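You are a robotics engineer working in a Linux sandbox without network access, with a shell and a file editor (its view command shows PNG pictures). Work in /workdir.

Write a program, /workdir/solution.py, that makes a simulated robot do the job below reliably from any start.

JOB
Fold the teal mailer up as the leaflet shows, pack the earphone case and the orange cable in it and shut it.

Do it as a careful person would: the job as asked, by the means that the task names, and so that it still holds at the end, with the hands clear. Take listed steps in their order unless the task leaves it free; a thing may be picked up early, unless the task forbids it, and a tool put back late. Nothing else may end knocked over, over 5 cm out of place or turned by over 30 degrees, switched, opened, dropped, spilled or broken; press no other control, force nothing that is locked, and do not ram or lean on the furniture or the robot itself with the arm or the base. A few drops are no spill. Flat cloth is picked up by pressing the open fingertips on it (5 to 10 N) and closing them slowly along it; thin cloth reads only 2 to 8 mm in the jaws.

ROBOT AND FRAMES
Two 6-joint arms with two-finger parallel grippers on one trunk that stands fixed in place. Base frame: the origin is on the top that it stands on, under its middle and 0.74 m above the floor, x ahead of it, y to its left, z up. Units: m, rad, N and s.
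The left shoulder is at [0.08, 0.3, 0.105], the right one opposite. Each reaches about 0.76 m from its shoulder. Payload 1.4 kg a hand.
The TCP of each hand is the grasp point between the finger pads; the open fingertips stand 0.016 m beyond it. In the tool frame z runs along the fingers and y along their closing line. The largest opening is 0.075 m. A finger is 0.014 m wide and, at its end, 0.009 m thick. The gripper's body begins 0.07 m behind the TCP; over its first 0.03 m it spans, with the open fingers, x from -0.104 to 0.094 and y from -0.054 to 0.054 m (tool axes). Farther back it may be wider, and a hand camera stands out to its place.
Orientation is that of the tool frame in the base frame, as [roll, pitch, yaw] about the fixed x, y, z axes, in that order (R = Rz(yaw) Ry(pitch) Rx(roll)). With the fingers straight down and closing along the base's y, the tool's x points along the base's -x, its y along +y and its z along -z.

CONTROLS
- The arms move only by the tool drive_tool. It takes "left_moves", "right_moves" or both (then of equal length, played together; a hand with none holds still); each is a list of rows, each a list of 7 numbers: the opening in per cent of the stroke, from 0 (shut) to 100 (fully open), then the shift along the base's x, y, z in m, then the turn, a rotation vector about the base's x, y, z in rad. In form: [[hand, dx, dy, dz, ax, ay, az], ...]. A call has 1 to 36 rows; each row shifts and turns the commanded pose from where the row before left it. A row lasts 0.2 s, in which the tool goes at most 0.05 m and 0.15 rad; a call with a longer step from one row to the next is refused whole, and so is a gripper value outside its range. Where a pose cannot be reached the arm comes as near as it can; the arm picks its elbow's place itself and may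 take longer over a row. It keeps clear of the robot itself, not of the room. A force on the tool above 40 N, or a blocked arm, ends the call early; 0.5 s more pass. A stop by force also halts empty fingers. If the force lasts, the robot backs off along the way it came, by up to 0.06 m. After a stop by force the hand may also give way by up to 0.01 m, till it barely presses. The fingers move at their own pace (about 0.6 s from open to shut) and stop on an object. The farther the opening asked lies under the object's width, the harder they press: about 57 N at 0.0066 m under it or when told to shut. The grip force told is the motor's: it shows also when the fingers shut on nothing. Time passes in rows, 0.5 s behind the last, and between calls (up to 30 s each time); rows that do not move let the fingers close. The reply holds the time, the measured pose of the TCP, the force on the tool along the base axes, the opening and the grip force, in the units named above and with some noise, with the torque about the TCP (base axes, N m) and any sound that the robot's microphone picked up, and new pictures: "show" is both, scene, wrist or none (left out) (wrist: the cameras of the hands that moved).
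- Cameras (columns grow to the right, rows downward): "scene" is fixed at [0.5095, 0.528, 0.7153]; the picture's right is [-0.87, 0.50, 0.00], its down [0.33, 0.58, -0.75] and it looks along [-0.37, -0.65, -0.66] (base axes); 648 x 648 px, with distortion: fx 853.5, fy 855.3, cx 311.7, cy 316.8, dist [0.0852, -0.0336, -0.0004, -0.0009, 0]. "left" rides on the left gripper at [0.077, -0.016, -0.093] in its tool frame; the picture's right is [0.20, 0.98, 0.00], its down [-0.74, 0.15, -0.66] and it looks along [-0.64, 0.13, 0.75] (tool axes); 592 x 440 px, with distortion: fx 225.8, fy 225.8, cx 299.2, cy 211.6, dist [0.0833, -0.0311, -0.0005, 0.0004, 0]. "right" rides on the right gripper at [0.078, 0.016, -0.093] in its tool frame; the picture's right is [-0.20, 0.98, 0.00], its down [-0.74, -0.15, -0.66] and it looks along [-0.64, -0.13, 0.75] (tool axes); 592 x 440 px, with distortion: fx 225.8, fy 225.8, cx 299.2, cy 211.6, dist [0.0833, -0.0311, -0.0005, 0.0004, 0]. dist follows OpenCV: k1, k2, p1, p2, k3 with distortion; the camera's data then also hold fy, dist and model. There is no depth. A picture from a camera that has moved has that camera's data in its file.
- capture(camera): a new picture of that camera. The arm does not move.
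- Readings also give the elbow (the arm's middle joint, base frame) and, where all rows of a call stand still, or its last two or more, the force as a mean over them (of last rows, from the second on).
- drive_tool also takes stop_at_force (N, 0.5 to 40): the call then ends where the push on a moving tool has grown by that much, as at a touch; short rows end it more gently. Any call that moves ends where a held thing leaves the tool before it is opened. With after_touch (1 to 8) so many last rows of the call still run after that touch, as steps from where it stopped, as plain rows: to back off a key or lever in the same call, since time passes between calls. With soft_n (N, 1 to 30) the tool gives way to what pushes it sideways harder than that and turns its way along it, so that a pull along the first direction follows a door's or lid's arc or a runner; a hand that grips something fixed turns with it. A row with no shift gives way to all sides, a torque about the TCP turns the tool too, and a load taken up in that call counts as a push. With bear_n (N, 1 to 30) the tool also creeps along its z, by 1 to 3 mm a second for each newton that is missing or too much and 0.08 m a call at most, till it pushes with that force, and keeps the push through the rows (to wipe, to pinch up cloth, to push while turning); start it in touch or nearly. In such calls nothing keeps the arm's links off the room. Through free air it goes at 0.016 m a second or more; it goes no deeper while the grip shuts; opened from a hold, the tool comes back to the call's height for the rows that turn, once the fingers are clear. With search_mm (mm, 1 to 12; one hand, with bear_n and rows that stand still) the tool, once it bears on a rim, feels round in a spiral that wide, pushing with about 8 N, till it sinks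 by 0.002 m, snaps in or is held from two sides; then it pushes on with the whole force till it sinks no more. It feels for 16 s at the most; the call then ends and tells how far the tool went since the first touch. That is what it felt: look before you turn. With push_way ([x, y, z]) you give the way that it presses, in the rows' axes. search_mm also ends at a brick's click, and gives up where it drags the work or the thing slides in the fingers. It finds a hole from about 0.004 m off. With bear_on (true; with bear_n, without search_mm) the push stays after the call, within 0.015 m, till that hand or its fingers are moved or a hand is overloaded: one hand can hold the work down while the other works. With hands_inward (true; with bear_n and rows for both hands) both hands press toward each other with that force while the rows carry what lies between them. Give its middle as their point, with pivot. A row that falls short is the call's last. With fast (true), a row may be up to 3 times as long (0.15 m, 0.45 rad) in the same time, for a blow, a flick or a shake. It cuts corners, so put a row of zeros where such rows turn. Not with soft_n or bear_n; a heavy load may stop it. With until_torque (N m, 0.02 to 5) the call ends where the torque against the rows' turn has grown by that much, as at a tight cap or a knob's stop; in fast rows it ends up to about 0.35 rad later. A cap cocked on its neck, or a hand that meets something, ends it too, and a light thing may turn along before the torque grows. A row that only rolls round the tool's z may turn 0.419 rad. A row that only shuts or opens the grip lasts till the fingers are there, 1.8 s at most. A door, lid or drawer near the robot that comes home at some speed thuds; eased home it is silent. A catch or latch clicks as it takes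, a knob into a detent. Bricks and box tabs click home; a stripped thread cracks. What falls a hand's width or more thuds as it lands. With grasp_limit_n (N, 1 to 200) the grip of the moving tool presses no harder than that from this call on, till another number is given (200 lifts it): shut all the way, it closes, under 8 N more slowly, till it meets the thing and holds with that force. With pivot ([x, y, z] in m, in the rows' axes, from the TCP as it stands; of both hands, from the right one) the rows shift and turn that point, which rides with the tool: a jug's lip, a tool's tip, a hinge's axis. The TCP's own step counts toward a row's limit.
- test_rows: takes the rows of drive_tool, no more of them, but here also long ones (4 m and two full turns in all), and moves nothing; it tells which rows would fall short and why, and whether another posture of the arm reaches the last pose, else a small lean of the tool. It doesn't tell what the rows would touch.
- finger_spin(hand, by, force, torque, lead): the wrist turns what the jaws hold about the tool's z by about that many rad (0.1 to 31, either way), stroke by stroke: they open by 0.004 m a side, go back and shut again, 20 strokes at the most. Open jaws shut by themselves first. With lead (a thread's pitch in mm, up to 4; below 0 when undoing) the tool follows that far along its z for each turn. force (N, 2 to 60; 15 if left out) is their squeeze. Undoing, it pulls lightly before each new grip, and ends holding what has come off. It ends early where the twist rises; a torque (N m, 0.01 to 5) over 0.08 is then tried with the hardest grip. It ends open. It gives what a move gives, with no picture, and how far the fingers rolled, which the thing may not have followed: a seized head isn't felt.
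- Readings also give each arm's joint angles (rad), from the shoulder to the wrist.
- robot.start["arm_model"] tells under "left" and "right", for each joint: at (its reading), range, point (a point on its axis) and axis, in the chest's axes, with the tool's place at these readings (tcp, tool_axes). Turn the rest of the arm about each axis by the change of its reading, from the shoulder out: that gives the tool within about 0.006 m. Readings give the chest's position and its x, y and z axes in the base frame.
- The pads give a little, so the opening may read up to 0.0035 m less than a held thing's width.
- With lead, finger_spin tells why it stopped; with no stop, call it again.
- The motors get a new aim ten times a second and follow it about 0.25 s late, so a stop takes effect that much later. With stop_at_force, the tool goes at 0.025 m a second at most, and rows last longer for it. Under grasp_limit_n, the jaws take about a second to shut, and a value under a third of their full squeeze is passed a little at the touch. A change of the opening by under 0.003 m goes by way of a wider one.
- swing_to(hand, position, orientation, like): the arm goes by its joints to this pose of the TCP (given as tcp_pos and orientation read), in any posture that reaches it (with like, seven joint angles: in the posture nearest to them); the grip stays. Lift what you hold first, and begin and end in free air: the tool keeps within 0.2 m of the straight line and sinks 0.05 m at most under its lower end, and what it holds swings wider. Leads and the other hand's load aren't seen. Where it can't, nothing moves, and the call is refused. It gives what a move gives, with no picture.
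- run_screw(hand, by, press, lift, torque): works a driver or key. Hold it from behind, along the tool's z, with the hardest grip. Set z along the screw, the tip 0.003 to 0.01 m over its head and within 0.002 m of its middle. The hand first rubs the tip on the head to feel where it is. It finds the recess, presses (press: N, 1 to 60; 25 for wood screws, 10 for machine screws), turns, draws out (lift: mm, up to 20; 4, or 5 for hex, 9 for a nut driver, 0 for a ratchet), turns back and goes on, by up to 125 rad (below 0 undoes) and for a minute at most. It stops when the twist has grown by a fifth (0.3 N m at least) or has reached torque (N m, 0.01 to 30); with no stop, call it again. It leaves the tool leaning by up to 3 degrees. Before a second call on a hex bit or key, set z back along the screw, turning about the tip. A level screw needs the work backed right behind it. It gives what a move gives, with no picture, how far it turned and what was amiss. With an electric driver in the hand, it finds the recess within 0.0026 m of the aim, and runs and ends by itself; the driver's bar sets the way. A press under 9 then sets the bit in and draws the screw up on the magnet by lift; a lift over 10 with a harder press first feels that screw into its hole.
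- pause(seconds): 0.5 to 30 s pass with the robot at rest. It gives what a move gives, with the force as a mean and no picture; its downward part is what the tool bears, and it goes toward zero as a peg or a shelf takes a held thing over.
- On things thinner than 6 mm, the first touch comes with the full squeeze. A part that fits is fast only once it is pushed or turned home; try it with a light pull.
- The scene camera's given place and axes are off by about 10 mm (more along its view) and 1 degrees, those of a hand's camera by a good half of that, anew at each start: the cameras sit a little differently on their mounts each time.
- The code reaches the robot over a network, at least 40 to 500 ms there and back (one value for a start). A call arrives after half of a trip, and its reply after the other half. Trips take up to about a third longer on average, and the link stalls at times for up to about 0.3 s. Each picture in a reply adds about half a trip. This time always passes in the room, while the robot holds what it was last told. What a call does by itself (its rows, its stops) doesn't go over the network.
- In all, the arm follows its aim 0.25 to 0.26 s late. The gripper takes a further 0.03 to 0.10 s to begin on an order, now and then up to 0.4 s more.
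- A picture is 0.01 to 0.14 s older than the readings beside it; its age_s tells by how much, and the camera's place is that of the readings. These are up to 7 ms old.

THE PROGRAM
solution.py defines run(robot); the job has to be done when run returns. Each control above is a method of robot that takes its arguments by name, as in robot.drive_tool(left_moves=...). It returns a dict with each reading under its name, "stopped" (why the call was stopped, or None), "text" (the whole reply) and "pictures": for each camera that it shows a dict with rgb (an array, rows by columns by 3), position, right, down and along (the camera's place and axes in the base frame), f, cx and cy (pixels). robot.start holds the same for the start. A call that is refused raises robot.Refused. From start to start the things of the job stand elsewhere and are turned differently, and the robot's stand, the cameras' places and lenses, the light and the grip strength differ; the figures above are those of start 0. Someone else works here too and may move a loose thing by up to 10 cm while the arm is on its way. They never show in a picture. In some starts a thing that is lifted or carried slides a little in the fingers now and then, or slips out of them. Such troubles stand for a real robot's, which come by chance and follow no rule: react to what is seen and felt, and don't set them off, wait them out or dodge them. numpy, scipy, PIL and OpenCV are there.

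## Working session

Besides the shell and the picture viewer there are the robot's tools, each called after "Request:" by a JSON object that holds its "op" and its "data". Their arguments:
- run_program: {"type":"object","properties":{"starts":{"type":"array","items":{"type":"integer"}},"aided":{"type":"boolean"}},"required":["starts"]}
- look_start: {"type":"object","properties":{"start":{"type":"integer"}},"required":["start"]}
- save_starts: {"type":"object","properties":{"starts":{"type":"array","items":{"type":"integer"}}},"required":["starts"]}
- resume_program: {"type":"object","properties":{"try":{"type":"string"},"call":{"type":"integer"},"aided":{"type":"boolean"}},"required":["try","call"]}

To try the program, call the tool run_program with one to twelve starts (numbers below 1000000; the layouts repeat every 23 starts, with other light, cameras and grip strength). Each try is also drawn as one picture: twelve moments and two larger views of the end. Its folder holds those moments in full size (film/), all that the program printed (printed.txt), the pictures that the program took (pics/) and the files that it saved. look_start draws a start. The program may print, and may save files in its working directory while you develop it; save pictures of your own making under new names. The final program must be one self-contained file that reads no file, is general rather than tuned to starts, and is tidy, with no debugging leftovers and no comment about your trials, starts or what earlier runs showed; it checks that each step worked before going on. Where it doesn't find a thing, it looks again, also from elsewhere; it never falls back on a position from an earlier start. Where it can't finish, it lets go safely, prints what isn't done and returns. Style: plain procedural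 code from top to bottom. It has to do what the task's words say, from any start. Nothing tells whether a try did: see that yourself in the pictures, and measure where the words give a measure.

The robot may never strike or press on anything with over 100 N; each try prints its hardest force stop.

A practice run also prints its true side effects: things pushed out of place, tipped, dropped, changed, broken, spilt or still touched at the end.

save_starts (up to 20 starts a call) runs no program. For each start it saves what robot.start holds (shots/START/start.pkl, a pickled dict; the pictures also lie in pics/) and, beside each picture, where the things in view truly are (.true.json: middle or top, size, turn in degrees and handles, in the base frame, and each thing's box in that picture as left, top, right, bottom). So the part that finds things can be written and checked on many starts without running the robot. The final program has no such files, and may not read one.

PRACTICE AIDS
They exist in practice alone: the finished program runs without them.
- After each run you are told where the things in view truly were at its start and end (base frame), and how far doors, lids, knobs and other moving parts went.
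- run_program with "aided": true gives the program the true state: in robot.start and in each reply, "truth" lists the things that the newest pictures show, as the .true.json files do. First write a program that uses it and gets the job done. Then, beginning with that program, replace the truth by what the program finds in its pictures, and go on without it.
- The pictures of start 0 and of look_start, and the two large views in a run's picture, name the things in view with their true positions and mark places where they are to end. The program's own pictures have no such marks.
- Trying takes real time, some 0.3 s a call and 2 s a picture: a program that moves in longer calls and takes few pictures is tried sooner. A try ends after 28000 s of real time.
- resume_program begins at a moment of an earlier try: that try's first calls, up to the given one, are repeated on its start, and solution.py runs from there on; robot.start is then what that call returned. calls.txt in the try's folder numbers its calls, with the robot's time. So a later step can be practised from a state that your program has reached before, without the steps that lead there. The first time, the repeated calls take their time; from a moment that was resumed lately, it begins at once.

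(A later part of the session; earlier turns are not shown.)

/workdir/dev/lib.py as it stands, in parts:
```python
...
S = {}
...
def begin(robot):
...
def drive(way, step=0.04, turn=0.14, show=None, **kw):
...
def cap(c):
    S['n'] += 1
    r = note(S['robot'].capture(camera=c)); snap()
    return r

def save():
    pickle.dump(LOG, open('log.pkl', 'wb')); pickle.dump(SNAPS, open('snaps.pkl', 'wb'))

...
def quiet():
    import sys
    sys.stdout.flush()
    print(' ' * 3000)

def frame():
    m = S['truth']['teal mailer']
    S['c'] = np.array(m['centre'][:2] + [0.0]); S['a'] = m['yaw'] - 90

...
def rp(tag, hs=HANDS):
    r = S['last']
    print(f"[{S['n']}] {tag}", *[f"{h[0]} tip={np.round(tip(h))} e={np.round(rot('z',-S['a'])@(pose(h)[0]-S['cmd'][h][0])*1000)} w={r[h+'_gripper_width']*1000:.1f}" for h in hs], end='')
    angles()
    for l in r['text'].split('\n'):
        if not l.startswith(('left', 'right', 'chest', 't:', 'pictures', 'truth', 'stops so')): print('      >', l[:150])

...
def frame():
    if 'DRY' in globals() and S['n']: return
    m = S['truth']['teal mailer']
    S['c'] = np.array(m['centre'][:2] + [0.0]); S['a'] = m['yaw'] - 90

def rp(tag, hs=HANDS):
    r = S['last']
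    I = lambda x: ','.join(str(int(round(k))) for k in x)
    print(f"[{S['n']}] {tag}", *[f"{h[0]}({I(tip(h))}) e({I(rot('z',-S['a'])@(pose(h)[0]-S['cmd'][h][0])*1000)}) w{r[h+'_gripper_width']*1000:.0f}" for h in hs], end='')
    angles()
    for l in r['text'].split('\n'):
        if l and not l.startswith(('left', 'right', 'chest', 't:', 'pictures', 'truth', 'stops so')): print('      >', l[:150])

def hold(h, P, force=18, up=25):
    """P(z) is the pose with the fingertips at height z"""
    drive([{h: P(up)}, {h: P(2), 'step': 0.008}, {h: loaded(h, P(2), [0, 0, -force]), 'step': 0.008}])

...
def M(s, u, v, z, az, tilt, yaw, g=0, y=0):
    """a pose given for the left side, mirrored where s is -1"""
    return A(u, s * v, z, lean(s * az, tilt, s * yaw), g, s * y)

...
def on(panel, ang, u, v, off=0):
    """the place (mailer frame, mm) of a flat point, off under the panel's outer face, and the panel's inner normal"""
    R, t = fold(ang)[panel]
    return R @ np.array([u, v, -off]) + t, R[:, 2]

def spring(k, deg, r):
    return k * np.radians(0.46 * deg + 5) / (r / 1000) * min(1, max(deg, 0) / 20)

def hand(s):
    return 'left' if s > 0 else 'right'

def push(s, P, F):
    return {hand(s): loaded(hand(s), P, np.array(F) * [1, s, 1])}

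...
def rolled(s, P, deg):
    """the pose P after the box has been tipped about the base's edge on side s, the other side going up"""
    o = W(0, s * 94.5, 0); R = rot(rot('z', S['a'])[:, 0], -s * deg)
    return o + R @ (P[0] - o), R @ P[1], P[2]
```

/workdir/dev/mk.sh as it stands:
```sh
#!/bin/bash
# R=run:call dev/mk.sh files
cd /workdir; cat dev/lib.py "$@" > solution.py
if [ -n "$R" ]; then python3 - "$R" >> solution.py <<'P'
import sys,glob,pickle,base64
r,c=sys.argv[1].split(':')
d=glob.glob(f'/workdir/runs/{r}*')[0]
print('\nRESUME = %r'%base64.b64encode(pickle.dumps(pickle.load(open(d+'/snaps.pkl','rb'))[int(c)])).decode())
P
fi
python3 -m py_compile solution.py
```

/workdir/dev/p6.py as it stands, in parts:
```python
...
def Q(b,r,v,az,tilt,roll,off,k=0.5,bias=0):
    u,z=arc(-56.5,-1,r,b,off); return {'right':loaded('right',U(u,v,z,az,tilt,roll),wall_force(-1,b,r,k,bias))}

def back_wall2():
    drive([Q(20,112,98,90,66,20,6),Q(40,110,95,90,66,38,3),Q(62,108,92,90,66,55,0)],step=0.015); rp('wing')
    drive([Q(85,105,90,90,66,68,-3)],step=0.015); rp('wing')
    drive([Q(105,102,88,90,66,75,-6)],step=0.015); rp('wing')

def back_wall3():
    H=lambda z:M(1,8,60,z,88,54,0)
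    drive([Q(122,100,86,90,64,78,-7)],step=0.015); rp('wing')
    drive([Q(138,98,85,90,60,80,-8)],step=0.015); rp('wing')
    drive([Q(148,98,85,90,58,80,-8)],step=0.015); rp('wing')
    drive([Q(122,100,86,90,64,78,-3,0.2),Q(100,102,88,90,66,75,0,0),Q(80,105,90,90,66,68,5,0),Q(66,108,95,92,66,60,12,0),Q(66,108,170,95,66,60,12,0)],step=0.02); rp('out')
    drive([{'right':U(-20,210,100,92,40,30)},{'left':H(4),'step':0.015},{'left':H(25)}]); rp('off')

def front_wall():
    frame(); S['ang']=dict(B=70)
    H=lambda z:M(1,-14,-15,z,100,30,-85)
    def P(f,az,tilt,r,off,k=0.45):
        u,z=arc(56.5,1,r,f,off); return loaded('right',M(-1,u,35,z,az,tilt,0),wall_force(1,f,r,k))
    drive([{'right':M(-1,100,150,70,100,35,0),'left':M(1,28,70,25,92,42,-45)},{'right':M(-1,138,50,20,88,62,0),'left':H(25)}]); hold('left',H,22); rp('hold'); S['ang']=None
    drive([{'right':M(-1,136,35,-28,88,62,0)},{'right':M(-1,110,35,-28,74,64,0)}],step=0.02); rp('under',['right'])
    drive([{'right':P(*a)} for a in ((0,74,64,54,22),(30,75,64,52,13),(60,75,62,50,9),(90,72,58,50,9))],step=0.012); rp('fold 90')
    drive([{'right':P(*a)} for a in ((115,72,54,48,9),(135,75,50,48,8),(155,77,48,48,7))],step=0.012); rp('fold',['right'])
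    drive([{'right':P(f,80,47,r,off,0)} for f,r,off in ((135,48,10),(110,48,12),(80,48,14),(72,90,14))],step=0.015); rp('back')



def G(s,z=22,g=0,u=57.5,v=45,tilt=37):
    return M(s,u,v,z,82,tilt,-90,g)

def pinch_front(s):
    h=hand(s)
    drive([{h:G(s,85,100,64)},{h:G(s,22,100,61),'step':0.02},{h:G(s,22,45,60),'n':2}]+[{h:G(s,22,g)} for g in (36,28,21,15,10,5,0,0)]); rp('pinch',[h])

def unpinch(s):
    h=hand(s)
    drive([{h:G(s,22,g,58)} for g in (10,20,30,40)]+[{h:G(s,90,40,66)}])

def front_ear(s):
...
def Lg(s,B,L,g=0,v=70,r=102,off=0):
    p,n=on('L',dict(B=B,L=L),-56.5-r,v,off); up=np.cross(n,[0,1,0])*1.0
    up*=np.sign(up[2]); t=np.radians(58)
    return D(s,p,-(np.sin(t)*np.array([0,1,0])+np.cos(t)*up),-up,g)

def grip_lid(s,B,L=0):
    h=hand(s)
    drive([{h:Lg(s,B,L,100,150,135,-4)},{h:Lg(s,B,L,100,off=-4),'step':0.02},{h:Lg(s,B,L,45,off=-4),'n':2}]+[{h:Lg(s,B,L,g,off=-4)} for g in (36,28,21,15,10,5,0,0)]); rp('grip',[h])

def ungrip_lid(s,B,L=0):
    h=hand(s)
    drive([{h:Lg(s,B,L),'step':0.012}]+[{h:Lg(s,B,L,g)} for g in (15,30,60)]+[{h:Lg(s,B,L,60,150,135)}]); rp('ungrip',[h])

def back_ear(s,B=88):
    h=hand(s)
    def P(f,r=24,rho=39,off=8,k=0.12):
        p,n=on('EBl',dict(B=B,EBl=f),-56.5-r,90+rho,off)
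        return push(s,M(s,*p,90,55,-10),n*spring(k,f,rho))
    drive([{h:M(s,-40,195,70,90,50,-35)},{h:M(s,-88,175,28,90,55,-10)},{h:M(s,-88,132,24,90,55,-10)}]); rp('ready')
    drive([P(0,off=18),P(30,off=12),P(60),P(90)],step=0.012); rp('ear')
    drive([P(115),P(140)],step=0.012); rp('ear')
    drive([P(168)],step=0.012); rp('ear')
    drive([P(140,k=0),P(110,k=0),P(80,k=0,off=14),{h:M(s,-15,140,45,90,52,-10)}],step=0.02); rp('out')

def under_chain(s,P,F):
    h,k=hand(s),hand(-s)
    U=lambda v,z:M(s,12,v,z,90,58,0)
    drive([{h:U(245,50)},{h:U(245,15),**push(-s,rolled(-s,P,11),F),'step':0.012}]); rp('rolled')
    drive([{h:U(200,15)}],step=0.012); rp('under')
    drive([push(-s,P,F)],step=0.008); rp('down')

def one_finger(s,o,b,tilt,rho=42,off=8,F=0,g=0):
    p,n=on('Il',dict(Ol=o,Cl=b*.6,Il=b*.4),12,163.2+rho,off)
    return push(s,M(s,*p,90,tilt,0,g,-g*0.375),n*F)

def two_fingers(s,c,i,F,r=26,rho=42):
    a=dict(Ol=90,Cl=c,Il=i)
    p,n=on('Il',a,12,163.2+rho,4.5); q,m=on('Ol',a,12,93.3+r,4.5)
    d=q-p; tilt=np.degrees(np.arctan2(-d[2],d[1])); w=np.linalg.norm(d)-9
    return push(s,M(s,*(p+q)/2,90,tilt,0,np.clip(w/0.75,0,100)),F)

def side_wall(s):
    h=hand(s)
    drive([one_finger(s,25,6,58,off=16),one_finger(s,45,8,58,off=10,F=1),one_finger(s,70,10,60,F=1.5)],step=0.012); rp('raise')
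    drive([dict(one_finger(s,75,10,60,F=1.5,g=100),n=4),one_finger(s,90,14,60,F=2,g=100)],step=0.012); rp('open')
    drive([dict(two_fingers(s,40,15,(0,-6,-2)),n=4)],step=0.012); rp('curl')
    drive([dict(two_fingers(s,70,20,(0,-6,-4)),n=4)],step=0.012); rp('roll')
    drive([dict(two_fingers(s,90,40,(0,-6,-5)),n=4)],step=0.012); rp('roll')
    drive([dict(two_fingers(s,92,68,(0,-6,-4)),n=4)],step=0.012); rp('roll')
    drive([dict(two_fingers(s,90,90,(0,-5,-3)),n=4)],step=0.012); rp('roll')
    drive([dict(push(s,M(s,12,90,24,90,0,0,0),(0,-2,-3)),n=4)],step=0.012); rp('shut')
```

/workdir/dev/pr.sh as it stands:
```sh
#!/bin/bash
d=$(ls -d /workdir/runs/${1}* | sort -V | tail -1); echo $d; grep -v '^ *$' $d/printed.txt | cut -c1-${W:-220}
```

```bash
cd /workdir; python3 - <<'P'
s=open('/workdir/dev/p6.py').read()
a=s.index('def back_wall2'); b=s.index('def front_wall')
s=s[:a]+'''def back_wall2():
    H1=lambda z:M(1,8,60,z,88,54,0); H2=lambda z:M(1,14,112,z,88,54,0)
    drive([Q(20,112,98,90,66,20,6),Q(40,110,95,90,66,38,3),Q(62,108,92,90,66,55,0),Q(85,105,90,90,66,68,-3),Q(105,102,88,90,66,75,-6)],step=0.015); rp('wing')
    drive([Q(85,105,90,90,66,68,-3,0.3),Q(62,108,90,90,66,55,0,0),Q(50,108,88,90,66,48,4,0)],step=0.015); rp('back')
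    drive([{'left':H1(4),'step':0.015},{'left':H1(16)},{'left':H2(16)}]); hold('left',H2,25,16); rp('hold')
    drive([Q(62,108,88,90,66,55,0,0.2),Q(85,105,88,90,66,68,-3),Q(105,102,86,90,66,75,-6)],step=0.015); rp('wing')
    drive([Q(122,100,85,90,64,78,-7)],step=0.015); rp('wing')
    drive([Q(138,98,84,90,60,80,-8)],step=0.015); rp('wing')
    drive([Q(152,98,84,90,56,80,-8)],step=0.015); rp('wing')
    drive([Q(122,100,86,90,64,78,-3,0.2),Q(100,102,88,90,66,75,0,0),Q(85,105,90,90,66,68,5,0),Q(76,108,95,92,66,65,12,0),Q(76,108,170,95,66,65,12,0)],step=0.012); rp('out')
    drive([{'right':U(-20,210,100,92,40,30)},{'left':H2(4),'step':0.015},{'left':H2(25)}]); rp('off')

'''+s[b:]
s=s.replace("'left':M(1,28,70,25,92,42,-45)}","'left':M(1,30,100,40,92,42,-45)},{'left':M(1,10,40,30,96,33,-80)}")
a=s.index('def back_ear'); b=s.index('def one_finger')
s=s[:a]+'''def back_ear(s,B=88):
    h=hand(s)
    def P(f,r=24,rho=36,off=8,k=0.12):
        p,n=on('EBl',dict(B=B,EBl=f),-56.5-r,90+rho,off)
        return push(s,M(s,*p,90,55,-10),n*spring(k,f,rho))
    drive([{h:M(s,-40,195,70,90,50,-35)},{h:M(s,-88,175,28,90,55,-10)},{h:M(s,-88,132,24,90,55,-10)}]); rp('ready',[h])
    drive([P(0,off=18),P(30,off=12),P(60),P(90),P(115),P(140),P(152)],step=0.012); rp('ear')
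    drive([P(140,k=0),{h:M(s,-24,78,78,90,55,-10)},{h:M(s,-10,150,90,90,52,-10)}],step=0.02); rp('out')

def under_chain(s):
    h=hand(s)
    U=lambda u,v,z:M(s,u,v,z,84,58,0)
    drive([{h:U(38,250,50)},{h:U(38,250,-28)},{h:U(38,203,-28),'step':0.02}]); rp('under')
    drive([{h:U(38,203,12)},{h:U(30,198,35)}],step=0.012); rp('lifted')

'''+s[b:]
s=s.replace("(0,-6,-2)","(0,-4,-2)").replace("(0,-6,-4)","(0,-4,-4)").replace("(0,-6,-5)","(0,-4,-5)").replace("(0,-5,-3)","(0,-3,-3)")
s=s.replace("one_finger(s,25,6,58,off=16),one_finger(s,45,8","one_finger(s,45,8")
open('/workdir/dev/p6.py','w').write(s)
P
cat > dev/m.py <<'E'

def run(robot):
    begin(robot)
    back_wall2(); front_wall()
    H=lambda z:M(1,-14,-15,z,100,30,-85)
    S['ang']=dict(B=76,F=76,Wr=10)
    drive([{'left':H(4),'step':0.015},{'left':H(30)},{'left':M(1,5,60,80,92,30,-80)},{'left':M(1,20,150,90,90,38,-85),'right':G(-1,95,100,75)}]); rp('off'); frame()
    pinch_front(-1); S['ang']['F']=86
    front_ear(1); S['ang']['EFl']=80
    unpinch(-1); drive([{'right':G(-1,95,0,60,130)}]); frame()
    pinch_front(1)
    front_ear(-1); S['ang']['EFr']=80
    S['c']=S['c']*[0,1,1]+[0.362,0,0]; drive([{'left':G(1)}],step=0.006); rp('shift'); frame()
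    grip_lid(-1,S['truth']['back wall']['now'] if 'DRY' not in globals() else 76); S['ang']=None
    drive([push(-1,Lg(-1,89,0),(2,0,-18))],step=0.008); rp('upright')
    unpinch(1); rp('free'); frame(); S['ang']=dict(B=88,F=80,EFl=86,EFr=86)
    back_ear(1); S['ang']['EBl']=86; frame()
    grip_lid(1,88); drive([push(1,Lg(1,89,0),(2,0,-18))],step=0.008); rp('both'); ungrip_lid(-1,88); frame()
    back_ear(-1); S['ang']=None; frame()
    drive([push(1,Lg(1,92,-12),(4,0,-22))],step=0.008); rp('stop'); frame()
    under_chain(-1); side_wall(-1)
    cap('scene')
    save(); quiet()
E
R=029:9 dev/mk.sh dev/p6.py dev/m.py; python3 dev/dry.py 16 2>&1 | grep -E 'cam|margin|gap|rror|ok|own|mast'
```

```text
DRY call 21 near l:L/body=-1@5 l:EBl/cam=-1@5 l:table/fing=-46@16 l:B/body=-1@7 l:base/fing=-1@8 l:B/fing=-1@9 l:Wl/body=-1@14
DRY call 26 near l:table/fing=-38@0 l:B/body=-1@0 l:B/fing=-1@0 l:EBl/cam=-1@0 l:L/body=-1@0 l:base/fing=-1@0 l:Wl/body=0@0 l:T/arm=2@0 l:Wl/cam=0@4
dry ok
```

Request:
{"op": "resume_program", "data": {"try": "029_start16", "call": 9, "aided": true}}

```text
start 16: the program ran to its end; ended at 180 s after 56 calls; force stops 0; side effects: parcel lid is still touched; parcel flap is still touched; parcel right dust is still touched; parcel left side is still touched; parcel left roll is still touched; parcel left inner is still touched; picture: runs/036_start16/film.png
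truly, at the start (base frame, m): teal mailer middle [0.182, -0.076, 0.002], turned 77.0 degrees; earphone case middle [0.148, 0.215, 0.01], turned 98.0 degrees; teal mailer inside top [0.179, -0.075, 0.003], turned 77.0 degrees; orange cable middle [0.228, -0.438, 0.009], turned 178.0 degrees; yellow cloth middle [0.181, -0.615, 0.006]; teal mailer right inner wall middle [0.226, 0.113, 0.002], turned to 0.0 degrees (shut 90.0, open 0.0); blue towel middle [-0.093, -0.617, 0.01]; teal mailer right wall top middle [0.218, 0.08, 0.002], turned to 0.0 degrees (shut 90.0, open 0.0); teal mailer left inner wall middle [0.139, -0.265, 0.002], turned to 0.0 degrees (shut 90.0, open 0.0); teal mailer right front ear middle [0.292, 0.017, 0.002], turned to -0.0 degrees (shut 90.0, open 0.0); teal mailer right outer wall middle [0.21, 0.046, 0.002], turned to -0.0 degrees (shut 90.0, open 0.0); teal mailer left wall top middle [0.147, -0.232, 0.002], turned to 0.0 degrees (shut 90.0, open 0.0); teal mailer left front ear middle [0.241, -0.207, 0.002], turned to -0.0 degrees (shut 90.0, open 0.0); teal mailer left outer wall middle [0.155, -0.198, 0.002], turned to -0.0 degrees (shut 90.0, open 0.0); teal mailer right back ear middle [0.123, 0.056, 0.002], turned to 0.0 degrees (shut 90.0, open 0.0); teal mailer left back ear middle [0.072, -0.169, 0.002], turned to 0.0 degrees (shut 90.0, open 0.0)
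truly, at the end (base frame, m): teal mailer middle [0.421, 0.081, 0.008], turned 92.0 degrees; earphone case middle [0.148, 0.215, 0.01], turned 98.0 degrees; teal mailer inside top [0.417, 0.081, 0.01], turned 92.0 degrees; orange cable middle [0.228, -0.438, 0.009], turned 178.0 degrees; teal mailer left wall top middle [0.426, -0.037, 0.056], turned to 159.0 degrees (shut 90.0, open 0.0); teal mailer right lid wing middle [0.291, 0.177, 0.071], turned to 0.3 degrees (shut 90.0, open 0.0); teal mailer left outer wall middle [0.425, -0.026, 0.03], turned to 68.3 degrees (shut 90.0, open 0.0); teal mailer right back ear middle [0.331, 0.165, 0.04], turned to 89.4 degrees (shut 90.0, open 0.0); teal mailer left inner wall middle [0.425, -0.014, 0.03], turned to 5.8 degrees (shut 90.0, open 0.0); teal mailer left back ear middle [0.338, -0.015, 0.027], turned to 88.4 degrees (shut 90.0, open 0.0); teal mailer lid middle [0.295, 0.072, 0.064], turned to 82.5 degrees (shut 90.0, open 0.0); teal mailer back wall middle [0.333, 0.077, 0.009], turned to 0.9 degrees (shut 90.0, open 0.0); teal mailer left lid wing middle [0.303, -0.033, 0.057], turned to 8.7 degrees (shut 90.0, open 0.0); teal mailer left front ear middle [0.483, 0.015, 0.035], turned to 158.0 degrees (shut 90.0, open 0.0); teal mailer tuck flap middle [0.286, 0.066, 0.146], turned to 0.2 degrees (shut 90.0, open 0.0); teal mailer right outer wall middle [0.415, 0.206, 0.017], turned to 0.4 degrees (shut 90.0, open 0.0)
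truly, parts that move: teal mailer right inner wall turns from 90 (shut) to 0 (open) degrees: 0 at the start, 0 to 0 on the way, -0 at the end; teal mailer right wall top turns from 90 (shut) to 0 (open) degrees: 0 at the start, 0 to 0.3 on the way, 0.2 at the end; teal mailer left inner wall turns from 90 (shut) to 0 (open) degrees: 0 at the start, 0 to 10.4 on the way, 5.8 at the end; teal mailer right front ear turns from 90 (shut) to 0 (open) degrees: -0 at the start, -17.4 to 172 on the way, 85.8 at the end; teal mailer right outer wall turns from 90 (shut) to 0 (open) degrees: -0 at the start, -0 to 1 on the way, 0.4 at the end; teal mailer left wall top turns from 90 (shut) to 0 (open) degrees: 0 at the start, 0 to 159 on the way, 159 at the end; teal mailer left front ear turns from 90 (shut) to 0 (open) degrees: -0 at the start, -17.4 to 172 on the way, 158 at the end; teal mailer left outer wall turns from 90 (shut) to 0 (open) degrees: -0 at the start, -0 to 77.1 on the way, 68.3 at the end
```

```bash
cd /workdir; dev/pr.sh | sed -E 's/ (EFl|EFr)=-[0-9]+//g'
```

```text
/workdir/runs/036_start16
[10] wing l(9,60,3) e(18,-50,85) w0 r(18,-86,105) e(-8,2,3) w75   [341, 29, 2] 89.0 0 B=104 F=-2 L=5 Wr=21
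[11] back l(9,60,3) e(18,-50,86) w0 r(-102,-78,105) e(0,0,0) w75   [341, 29, 2] 89.0 0 B=48 F=-2 Wr=8
[13] hold l(15,110,6) e(8,-51,85) w0 r(-102,-78,105) e(0,0,0) w75   [341, 29, 2] 89.0 0 B=48 F=-2 Wr=8
[14] wing l(16,110,6) e(8,-50,85) w0 r(18,-84,106) e(-9,3,4) w75   [341, 29, 2] 90.0 0 L=2 Wr=17
[15] wing l(16,110,6) e(8,-50,85) w0 r(46,-88,78) e(-7,1,2) w75   [341, 29, 2] 90.0 0 L=2 Wr=19
[16] wing l(16,110,6) e(8,-50,85) w0 r(61,-86,55) e(-10,4,10) w75   [341, 29, 2] 90.0 0 EBl=-4 EBr=-3 L=8 Wr=23
[17] wing l(16,111,6) e(8,-50,85) w0 r(65,-86,46) e(-12,6,28) w75   [342, 29, 2] 90.0 0 EBl=-8 EBr=-8 L=11 Wr=34
[18] out l(16,110,6) e(8,-50,85) w0 r(-62,-167,117) e(-1,0,-1) w75   [342, 29, 2] 90.0 0 B=72 F=-2 Wr=14
[19] off l(13,109,26) e(-1,-3,1) w0 r(-2,-186,120) e(-2,0,-1) w75   [342, 29, 2] 90.0 0 B=72 F=-2 Wr=14
[21] hold l(-16,-6,-4) e(53,-56,53) w0 r(133,-54,19) e(-5,-4,-1) w0   [341, 29, 2] 90.0 0 B=72 F=-2 Wr=14
[22] under r(121,-38,-24) e(11,-3,5) w0   [341, 29, 2] 90.0 0 B=72 Wr=14
[23] fold 90 l(-16,-7,-4) e(53,-56,54) w0 r(52,-35,48) e(15,-4,-6) w0   [341, 29, 2] 90.0 0 B=72 F=104 Wr=14
[24] fold r(24,-38,26) e(40,20,43) w0   [341, 29, 2] 90.0 0 B=72 F=143 Wr=14
[25] back l(-16,-7,-4) e(53,-56,54) w0 r(96,-35,83) e(-1,0,0) w0   [341, 29, 2] 90.0 0 B=72 F=76 Wr=14
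[26] off l(20,150,89) e(0,0,-1) w0 r(73,-44,91) e(-2,1,-4) w75   [341, 29, 2] 90.0 0 B=72 F=76 Wr=14
[27] pinch r(56,-45,20) e(-2,0,-2) w3   [337, 23, 2] 94.0 0 B=68 F=89
[28] ready l(89,132,23) e(0,2,1) w0   [337, 23, 2] 94.0 0 B=68 F=89
[29] ear l(26,105,24) e(7,17,-8) w0   [333, 22, 2] 95.0 0 B=68 EFl=93 F=88
[30] ear l(36,63,32) e(-16,11,-8) w0   [340, 20, 2] 93.0 0 B=67 EFl=162 F=88
[31] ear l(53,57,30) e(-25,10,-11) w0   [352, 19, 2] 91.0 1 B=67 EFl=172 F=89
[32] out l(19,129,81) e(-1,-1,-4) w0   [349, 22, 2] 92.0 0 B=67 EFl=91 F=89
[35] pinch l(58,44,21) e(0,-1,-1) w2   [341, 23, 2] 88.0 0 B=66 EFl=91 F=89
[36] ready r(87,-128,23) e(-2,2,1) w0   [341, 23, 2] 88.0 0 B=66 EFl=91 F=88
[37] ear r(24,-95,30) e(4,-9,-4) w0   [332, 25, 2] 86.0 0 B=66 EFl=91 EFr=111 F=88 Wr=14
[38] ear r(39,-60,33) e(-14,-10,-9) w0   [340, 26, 2] 88.0 0 B=65 EFl=91 EFr=163 F=88 Wr=14
[39] ear r(57,-55,32) e(-20,-9,-9) w0   [353, 27, 2] 91.0 0 B=65 EFl=91 EFr=172 F=90 Wr=14
[40] out r(17,-128,82) e(-3,2,-3) w0   [352, 26, 2] 90.0 0 B=65 EFl=91 EFr=91 F=90 Wr=14
[41] shift l(55,43,23) e(-2,-2,1) w2 r(-5,-128,82) e(-3,3,-3) w0   [359, 21, 3] 88.0 1 B=65 EFl=91 EFr=91 F=87 Wr=14
[42] grip r(-102,-70,94) e(-5,0,-1) w3   [359, 22, 3] 88.0 1 B=64 EFl=91 EFr=91 F=88 Wr=2
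[43] upright l(57,47,23) e(-1,-1,1) w2 r(-60,-73,99) e(28,47,67) w2   [360, 22, 3] 88.0 1 B=88 EFl=91 EFr=91 F=87 L=-3 Wr=2
[44] free l(66,44,89) e(0,-1,-1) w30 r(-60,-73,99) e(28,47,67) w2   [359, 22, 2] 88.0 0 B=87 EFl=91 EFr=91 F=77 L=-3
[45] ready l(-87,131,21) e(1,-1,-3) w0   [359, 23, 2] 88.0 0 B=87 EBl=2 EFl=91 EFr=91 L=-3
[46] ear l(-43,61,25) e(10,4,-4) w0 r(-59,-74,99) e(29,47,67) w2   [359, 23, 2] 88.0 0 B=87 EBl=172 EFl=91 F=77 L=-3
[47] out l(-10,148,91) e(0,-2,1) w0 r(-59,-74,99) e(29,47,67) w2   [360, 22, 2] 88.0 0 B=87 EBl=90 EFl=86 EFr=91 L=-3
[48] grip l(-61,68,100) e(-3,-2,-4) w2   [362, 21, 2] 87.0 0 B=87 EBl=90 EFl=86 EFr=91 L=-3 Wr=2
[49] both l(-57,71,96) e(21,-38,51) w2 r(-59,-74,99) e(30,47,67) w3   [362, 21, 2] 87.0 0 B=88 EBl=90 EFl=86 EFr=91 L=-3 Wr=2
[50] ungrip r(-67,-151,132) e(-4,-1,-4) w45   [362, 21, 2] 87.0 0 B=87 EBl=90 EFl=86 L=-3 Wr=7
[51] ready r(-91,-131,22) e(-3,1,-2) w0   [362, 21, 2] 87.0 0 B=87 EBl=90 EFl=86 L=-3 Wr=7
[52] ear l(-62,71,96) e(20,-38,52) w2 r(-42,-66,24) e(12,-7,-3) w0   [364, 22, 2] 88.0 0 B=85 EBl=90 EBr=172 EFl=86 EFr=91 Wr=6
[53] out l(-62,71,96) e(20,-38,51) w2 r(-13,-150,88) e(-3,0,-2) w0   [364, 22, 2] 87.0 0 B=85 EBl=90 EBr=89 EFl=86 EFr=91 Wr=8
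[54] stop l(-68,72,91) e(25,-50,62) w2 r(-15,-151,88) e(-3,0,-1) w0   [363, 21, 2] 87.0 0 B=85 EBl=90 EBr=88 EFr=91 L=-6 Wr=8
[55] under l(-67,73,91) e(25,-50,62) w2 r(38,-204,-30) e(0,-1,-2) w0   [363, 22, 2] 87.0 0 B=85 EBl=90 EFl=86 EFr=91 L=-6
[56] lifted l(-67,73,91) e(25,-50,62) w2 r(31,-200,29) e(1,-2,-6) w0   [363, 22, 5] 87.0 3 B=88 Cr=7 EBl=90 EBr=88 EFl=86 EFr=91 Ir=6 L=-6 Or=13
[57] raise l(-67,73,91) e(25,-49,62) w2 r(12,-134,103) e(1,-4,-7) w0   [363, 22, 9] 87.0 7 B=92 Cr=7 EBl=90 EBr=88 EFl=86 EFr=91 Ir=6 L=-6 Or=63 Wr=8
[58] open l(-63,85,85) e(29,-38,57) w2 r(27,-129,82) e(14,-22,-1) w74   [391, 41, 22] 91.0 21 B=86 Cr=8 EBl=89 EBr=88 EFl=86 EFr=90 Ir=7 L=14 Or=62 Wl=2 Wr=3
[59] curl l(-80,110,56) e(12,-14,30) w2 r(45,-98,65) e(33,-24,6) w74   [404, 74, 29] 95.0 30 B=54 Cr=63 EBl=89 EBr=88 EFr=90 Ir=10 L=60 Or=30 Wl=3 Wr=26
[60] roll l(-78,117,47) e(14,-8,21) w2 r(17,-59,62) e(7,8,19) w62   [408, 82, 40] 95.0 38 B=45 Cr=99 EBl=89 EBr=99 EFr=94 Ir=8 L=77 Or=51 Wl=2 Wr=9
[61] roll l(-77,117,46) e(15,-8,20) w2 r(40,-46,57) e(25,14,29) w42   [419, 83, 19] 94.0 14 B=19 Cr=100 EBl=89 EBr=88 EFr=128 Ir=8 L=79 Or=65 Wr=9
[62] roll l(-77,117,46) e(15,-8,20) w2 r(51,-40,54) e(31,17,34) w24   [420, 83, 6] 94.0 3 B=4 Cr=108 EBl=89 EBr=88 EFr=158 F=74 Ir=4 L=79 Or=77 Wr=9
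[63] roll l(-75,119,43) e(17,-6,18) w2 r(47,-59,45) e(28,7,30) w13   [421, 81, 8] 92.0 4 Cr=158 EBl=89 EBr=88 EFr=158 Ir=7 L=82 Or=68 Wr=9
[64] shut l(-76,118,43) e(16,-7,17) w2 r(46,-58,44) e(29,19,26) w8   [421, 81, 8] 92.0 4 Cr=159 EBl=89 EBr=88 EFr=158 Ir=6 L=82 Or=68 Wr=9
```

```bash
cd /workdir; python3 - <<'P'
s=open('/workdir/dev/p6.py').read()
a=s.index('def under_chain'); b=s.index('def one_finger')
s=s[:a]+'''def under_chain(s,P,F):
    h,k=hand(s),hand(-s)
    U=lambda v,z:M(s,12,v,z,90,58,0)
    drive([{h:U(245,50)},{h:U(245,15),k:rolled(-s,P,10),'step':0.012,'n':8}]); rp('rolled')
    drive([{h:U(200,15)}],step=0.012); rp('under')
    drive([{k:P,'n':5},push(-s,P,F)],step=0.008); rp('down')

'''+s[b:]
s=s.replace("drive([one_finger(s,45,8","drive([one_finger(s,25,6,58,off=16),one_finger(s,45,8")
open('/workdir/dev/p6.py','w').write(s)
P
cat > dev/m.py <<'E'

def run(robot):
    begin(robot); S['ang']=None
    drive([{'right':G(-1,100,100,60,120)}]); pinch_front(-1); ungrip_lid(1,80)
    S['c']=S['c']*[0,1,1]+[0.318,0,0]; drive([{'right':G(-1),'left':M(1,0,220,100,90,50,-40)}],step=0.006); rp('shift'); frame()
    under_chain(1,G(-1),(0,0,-14)); side_wall(1)
    cap('scene')
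    save(); quiet()
E
R=036:53 dev/mk.sh dev/p6.py dev/m.py; python3 dev/dry.py 16 2>&1 | grep -E 'cam|margin|gap|rror|ok|own|mast'
```

```text
dry ok
```

Request:
{"op": "resume_program", "data": {"try": "036_start16", "call": 53, "aided": true}}

```text
start 16: the program ran to its end; ended at 192 s after 16 calls; force stops 0; side effects: parcel front is still touched; parcel right side is still touched; parcel right inner is still touched; picture: runs/037_start16/film.png
truly, at the start (base frame, m): teal mailer middle [0.182, -0.076, 0.002], turned 77.0 degrees; earphone case middle [0.148, 0.215, 0.01], turned 98.0 degrees; teal mailer inside top [0.179, -0.075, 0.003], turned 77.0 degrees; orange cable middle [0.228, -0.438, 0.009], turned 178.0 degrees; yellow cloth middle [0.181, -0.615, 0.006]; teal mailer right inner wall middle [0.226, 0.113, 0.002], turned to 0.0 degrees (shut 90.0, open 0.0); blue towel middle [-0.093, -0.617, 0.01]; teal mailer right wall top middle [0.218, 0.08, 0.002], turned to 0.0 degrees (shut 90.0, open 0.0); teal mailer left inner wall middle [0.139, -0.265, 0.002], turned to 0.0 degrees (shut 90.0, open 0.0); teal mailer right front ear middle [0.292, 0.017, 0.002], turned to -0.0 degrees (shut 90.0, open 0.0); teal mailer right outer wall middle [0.21, 0.046, 0.002], turned to -0.0 degrees (shut 90.0, open 0.0); teal mailer left wall top middle [0.147, -0.232, 0.002], turned to 0.0 degrees (shut 90.0, open 0.0); teal mailer left front ear middle [0.241, -0.207, 0.002], turned to -0.0 degrees (shut 90.0, open 0.0); teal mailer left outer wall middle [0.155, -0.198, 0.002], turned to -0.0 degrees (shut 90.0, open 0.0); teal mailer right back ear middle [0.123, 0.056, 0.002], turned to 0.0 degrees (shut 90.0, open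 0.0); teal mailer left back ear middle [0.072, -0.169, 0.002], turned to 0.0 degrees (shut 90.0, open 0.0)
truly, at the end (base frame, m): teal mailer middle [0.313, 0.016, 0.002], turned 95.0 degrees; earphone case middle [0.148, 0.215, 0.01], turned 98.0 degrees; teal mailer inside top [0.309, 0.016, 0.003], turned 95.0 degrees; orange cable middle [0.228, -0.438, 0.009], turned 178.0 degrees; teal mailer right wall top middle [0.305, 0.108, 0.068], turned to 26.4 degrees (shut 90.0, open 0.0); teal mailer right inner wall middle [0.307, 0.087, 0.047], turned to 114.1 degrees (shut 90.0, open 0.0); teal mailer right front ear middle [0.338, 0.108, 0.032], turned to 90.2 degrees (shut 90.0, open 0.0); teal mailer right outer wall middle [0.305, 0.109, 0.033], turned to 89.7 degrees (shut 90.0, open 0.0); teal mailer left front ear middle [0.352, -0.071, 0.032], turned to 90.2 degrees (shut 90.0, open 0.0); teal mailer front wall middle [0.37, 0.021, 0.033], turned to 88.5 degrees (shut 90.0, open 0.0); teal mailer right back ear middle [0.259, 0.102, 0.039], turned to 89.4 degrees (shut 90.0, open 0.0); teal mailer left outer wall middle [0.322, -0.109, 0.002], turned to 0.9 degrees (shut 90.0, open 0.0); teal mailer left back ear middle [0.274, -0.078, 0.039], turned to 88.6 degrees (shut 90.0, open 0.0); teal mailer left wall top middle [0.325, -0.143, 0.003], turned to 0.4 degrees (shut 90.0, open 0.0); teal mailer back wall middle [0.243, 0.011, 0.03], turned to 65.4 degrees (shut 90.0, open 0.0); teal mailer right lid wing middle [0.2, 0.113, 0.11], turned to 1.4 degrees (shut 90.0, open 0.0)
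truly, parts that move: teal mailer right inner wall turns from 90 (shut) to 0 (open) degrees: 0 at the start, 0 to 114.3 on the way, 114.1 at the end; teal mailer right wall top turns from 90 (shut) to 0 (open) degrees: 0 at the start, 0 to 61.1 on the way, 26.4 at the end; teal mailer left inner wall turns from 90 (shut) to 0 (open) degrees: 0 at the start, 0 to 0.1 on the way, 0.1 at the end; teal mailer right front ear turns from 90 (shut) to 0 (open) degrees: -0 at the start, -17.4 to 168.7 on the way, 90.2 at the end; teal mailer right outer wall turns from 90 (shut) to 0 (open) degrees: -0 at the start, -0 to 90.8 on the way, 89.7 at the end; teal mailer left wall top turns from 90 (shut) to 0 (open) degrees: 0 at the start, 0 to 0.4 on the way, 0.4 at the end; teal mailer left front ear turns from 90 (shut) to 0 (open) degrees: -0 at the start, -17.4 to 172 on the way, 90.2 at the end; teal mailer left outer wall turns from 90 (shut) to 0 (open) degrees: -0 at the start, -0 to 8 on the way, 0.9 at the end
```

```bash
cd /workdir; dev/pr.sh
```

```text
/workdir/runs/037_start16
[55] pinch r(61,-43,21) e(3,2,-1) w3   [365, 23, 2] 88.0 0 B=86 EBl=89 EBr=89 EFl=85 EFr=90 F=87
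[56] ungrip l(-80,149,131) e(2,-1,-3) w45   [364, 22, 2] 90.0 0 B=72 EBl=89 EBr=89 EFl=85 EFr=90 F=88
[57] shift l(0,218,99) e(0,-2,-1) w0 r(59,-43,21) e(2,1,-1) w2   [316, 20, 2] 91.0 0 B=66 EBl=89 EBr=89 EFl=85 EFr=90 F=88
[58] rolled l(13,244,15) e(1,-1,0) w0 r(55,-50,27) e(-2,0,-3) w2   [309, 16, 16] 95.0 8 B=66 EBl=89 EBr=89 EFl=85 EFr=90 F=88 Or=8
[59] under l(13,201,14) e(1,1,-1) w0 r(55,-50,28) e(-2,0,-3) w2   [309, 16, 16] 95.0 8 B=66 EBl=89 EBr=89 EFl=85 EFr=90 F=88 Or=8
[60] down l(13,201,14) e(1,1,-1) w0 r(55,-47,19) e(21,30,41) w2   [312, 18, 2] 95.0 0 B=65 Cl=6 EBl=89 EBr=89 EFl=85 EFr=90 F=88 Il=6 Ol=11
[61] raise l(14,133,104) e(3,3,-6) w0 r(56,-47,19) e(21,30,41) w2   [312, 18, 2] 95.0 0 B=65 Cl=7 EBl=89 EBr=89 EFl=87 EFr=90 F=88 Il=6 Ol=66
[62] open l(14,107,85) e(3,-1,1) w75 r(56,-47,19) e(21,30,41) w2   [312, 18, 2] 95.0 0 B=65 Cl=7 EBl=89 EBr=89 EFl=90 EFr=90 F=88 Il=6 Ol=89
[63] curl l(13,76,64) e(3,1,3) w75 r(56,-47,19) e(21,30,41) w2   [312, 18, 2] 95.0 0 B=65 Cl=41 EBl=94 EBr=89 EFl=90 EFr=90 F=88 Il=13 Ol=90
[64] roll l(12,71,49) e(1,3,5) w62 r(56,-47,19) e(21,30,41) w2   [312, 18, 2] 95.0 0 B=65 Cl=61 EBl=100 EBr=89 EFl=92 EFr=90 F=88 Il=30 Ol=90
[65] roll l(11,75,35) e(-3,11,6) w43 r(56,-47,19) e(21,30,41) w2   [312, 18, 2] 95.0 0 B=65 Cl=37 EBl=93 EBr=89 EFl=92 EFr=90 F=88 Il=94 Ol=90
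[66] roll l(9,81,35) e(-8,20,13) w30 r(56,-47,19) e(21,30,41) w2   [312, 18, 2] 95.0 0 B=65 Cl=32 EBl=90 EBr=89 EFl=90 EFr=90 F=88 Il=113 Ol=90
[67] roll l(11,77,47) e(-6,9,30) w34 r(56,-51,20) e(22,26,42) w2   [312, 16, 6] 95.0 3 B=65 Cl=26 EBl=92 EBr=89 EFl=101 EFr=90 F=88 Il=111 Ol=91 Or=4
[68] shut l(12,82,41) e(-3,2,21) w28 r(57,-52,18) e(22,25,41) w2   [313, 16, 2] 95.0 0 B=65 Cl=26 EBl=89 EBr=89 EFl=90 EFr=90 F=88 Il=114 Ol=90
```

```bash
cd /workdir; cat > dev/m.py <<'E'

def run(robot):
    begin(robot); S['ang']=None; s=1; h='left'
    drive([dict(two_fingers(s,75,30,(0,-1,-6)),n=4)],step=0.012); rp('V')
    drive([{'right':G(-1)}],step=0.012); unpinch(-1); rp('free'); frame()
    drive([{'right':G(-1,120,100,20,150)}])
    grip_lid(-1,65)
    drive([push(-1,Lg(-1,78,0),(1.5,0,-3)),push(-1,Lg(-1,90,0),(2.5,0,-8))],step=0.006); rp('upright')
    drive([push(-1,Lg(-1,92,-10),(3.5,0,-15))],step=0.006); rp('upright')
    drive([dict(two_fingers(s,90,40,(0,-2,-5)),n=4)],step=0.012); rp('roll')
    drive([dict(two_fingers(s,92,68,(0,-2,-4)),n=4)],step=0.012); rp('roll')
    drive([dict(two_fingers(s,90,90,(0,-2,-3)),n=4)],step=0.012); rp('roll')
    drive([dict(push(s,M(s,12,90,24,90,0,0,0),(0,-1,-3)),n=4)],step=0.012); rp('shut')
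    cap('scene')
    save(); quiet()
E
R=037:64 dev/mk.sh dev/p6.py dev/m.py; python3 dev/dry.py 16 2>&1 | grep -E 'cam|margin|gap|rror|ok|own|mast'
```

```text
dry ok
```

Request:
{"op": "resume_program", "data": {"try": "037_start16", "call": 64, "aided": true}}

```text
start 16: the program ran to its end; ended at 209 s after 12 calls; force stops 0; side effects: parcel lid is still touched; parcel left dust is still touched; parcel right side is still touched; parcel right inner is still touched; picture: runs/038_start16/film.png
truly, at the start (base frame, m): teal mailer middle [0.182, -0.076, 0.002], turned 77.0 degrees; earphone case middle [0.148, 0.215, 0.01], turned 98.0 degrees; teal mailer inside top [0.179, -0.075, 0.003], turned 77.0 degrees; orange cable middle [0.228, -0.438, 0.009], turned 178.0 degrees; yellow cloth middle [0.181, -0.615, 0.006]; teal mailer right inner wall middle [0.226, 0.113, 0.002], turned to 0.0 degrees (shut 90.0, open 0.0); blue towel middle [-0.093, -0.617, 0.01]; teal mailer right wall top middle [0.218, 0.08, 0.002], turned to 0.0 degrees (shut 90.0, open 0.0); teal mailer left inner wall middle [0.139, -0.265, 0.002], turned to 0.0 degrees (shut 90.0, open 0.0); teal mailer right front ear middle [0.292, 0.017, 0.002], turned to -0.0 degrees (shut 90.0, open 0.0); teal mailer right outer wall middle [0.21, 0.046, 0.002], turned to -0.0 degrees (shut 90.0, open 0.0); teal mailer left wall top middle [0.147, -0.232, 0.002], turned to 0.0 degrees (shut 90.0, open 0.0); teal mailer left front ear middle [0.241, -0.207, 0.002], turned to -0.0 degrees (shut 90.0, open 0.0); teal mailer left outer wall middle [0.155, -0.198, 0.002], turned to -0.0 degrees (shut 90.0, open 0.0); teal mailer right back ear middle [0.123,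 0.056, 0.002], turned to 0.0 degrees (shut 90.0, open 0.0); teal mailer left back ear middle [0.072, -0.169, 0.002], turned to 0.0 degrees (shut 90.0, open 0.0)
truly, at the end (base frame, m): teal mailer middle [0.321, 0.017, 0.002], turned 96.0 degrees; earphone case middle [0.148, 0.215, 0.01], turned 98.0 degrees; teal mailer inside top [0.317, 0.016, 0.003], turned 96.0 degrees; orange cable middle [0.228, -0.438, 0.009], turned 178.0 degrees; teal mailer right wall top middle [0.312, 0.109, 0.068], turned to 25.3 degrees (shut 90.0, open 0.0); teal mailer left lid wing middle [0.242, -0.097, 0.114], turned to 1.5 degrees (shut 90.0, open 0.0); teal mailer right inner wall middle [0.314, 0.087, 0.047], turned to 113.6 degrees (shut 90.0, open 0.0); teal mailer right front ear middle [0.351, 0.11, 0.037], turned to 90.2 degrees (shut 90.0, open 0.0); teal mailer right outer wall middle [0.312, 0.11, 0.033], turned to 89.6 degrees (shut 90.0, open 0.0); teal mailer right back ear middle [0.266, 0.102, 0.039], turned to 89.3 degrees (shut 90.0, open 0.0); teal mailer lid middle [0.231, 0.008, 0.113], turned to 15.7 degrees (shut 90.0, open 0.0); teal mailer left back ear middle [0.285, -0.078, 0.039], turned to 88.5 degrees (shut 90.0, open 0.0); teal mailer front wall middle [0.385, 0.023, 0.032], turned to 76.6 degrees (shut 90.0, open 0.0); teal mailer tuck flap middle [0.219, 0.006, 0.195], turned to 0.3 degrees (shut 90.0, open 0.0); teal mailer back wall middle [0.252, 0.01, 0.03], turned to 65.6 degrees (shut 90.0, open 0.0); teal mailer right lid wing middle [0.221, 0.112, 0.114], turned to 1.3 degrees (shut 90.0, open 0.0)
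truly, parts that move: teal mailer right inner wall turns from 90 (shut) to 0 (open) degrees: 0 at the start, 0 to 113.7 on the way, 113.6 at the end; teal mailer right wall top turns from 90 (shut) to 0 (open) degrees: 0 at the start, 0 to 61.2 on the way, 25.3 at the end; teal mailer left inner wall turns from 90 (shut) to 0 (open) degrees: 0 at the start, 0 to 0.3 on the way, 0.3 at the end; teal mailer right front ear turns from 90 (shut) to 0 (open) degrees: -0 at the start, -0 to 95.4 on the way, 90.2 at the end; teal mailer right outer wall turns from 90 (shut) to 0 (open) degrees: -0 at the start, -0 to 91.5 on the way, 89.6 at the end; teal mailer left wall top turns from 90 (shut) to 0 (open) degrees: 0 at the start, 0 to 0.6 on the way, 0.6 at the end; teal mailer left front ear turns from 90 (shut) to 0 (open) degrees: -0 at the start, -0 to 90.3 on the way, 89.4 at the end; teal mailer left outer wall turns from 90 (shut) to 0 (open) degrees: -0 at the start, -0 to 8.3 on the way, 0.6 at the end
```

```bash
cd /workdir; dev/pr.sh
```

```text
/workdir/runs/038_start16
[65] V l(13,72,39) e(3,-7,10) w56 r(55,-48,17) e(20,29,39) w2   [311, 17, 2] 95.0 0 B=65 Cl=50 EBl=96 EBr=89 EFl=90 EFr=89 F=88 Il=62 Ol=90
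[67] free l(12,72,39) e(3,-7,10) w56 r(64,-44,84) e(-2,1,-6) w30   [310, 17, 2] 95.0 0 B=65 Cl=50 EBl=96 EBr=89 EFl=90 EFr=89 F=81 Il=63 Ol=90
[69] grip r(-98,-69,95) e(-1,1,0) w2   [311, 18, 2] 95.0 0 B=65 Cl=50 EBl=95 EBr=89 EFl=90 F=81 Il=64 L=-4 Ol=90
[70] upright l(26,78,36) e(5,-4,7) w56 r(-68,-69,101) e(-12,19,25) w2   [317, 22, 2] 97.0 0 B=65 Cl=47 EBl=96 EBr=89 EFl=92 F=80 Il=70 L=22 Ol=91
[71] upright l(26,78,36) e(4,-4,7) w55 r(-73,-71,97) e(5,38,50) w2   [317, 22, 2] 98.0 0 B=65 Cl=47 EBl=96 EBr=89 EFl=92 F=79 Il=71 L=16 Ol=91
STOPPED stopped in row 4 (left hand): the held thing left the tool; the commanded pose is now the measured one
[72] roll l(25,83,37) e(0,0,0) w45 r(-75,-68,102) e(4,41,55) w2   [317, 23, 2] 98.0 0 B=65 Cl=39 EBl=91 EBr=88 EFl=90 F=77 Il=88 L=15 Ol=89
      > stopped in row 4 (left hand): the held thing left the tool; the commanded pose is now the measured one
[73] roll l(27,85,39) e(10,13,18) w30 r(-74,-69,101) e(4,40,55) w2   [320, 20, 2] 96.0 0 B=66 Cl=31 EBl=90 EBr=88 EFl=90 F=77 Il=108 L=15 Ol=90 Wr=2
[74] roll l(32,82,42) e(14,8,25) w33 r(-73,-70,102) e(5,38,55) w2   [323, 16, 2] 95.0 0 B=66 Cl=26 EBl=94 EBr=88 EFl=95 F=77 Il=111 L=16 Ol=92 Wr=2
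[75] shut l(29,85,43) e(14,-1,24) w26 r(-75,-71,102) e(4,38,55) w2   [321, 17, 2] 96.0 0 B=66 Cl=25 EBl=89 EBr=88 EFl=90 F=77 Il=114 L=16 Ol=90 Wr=2
```

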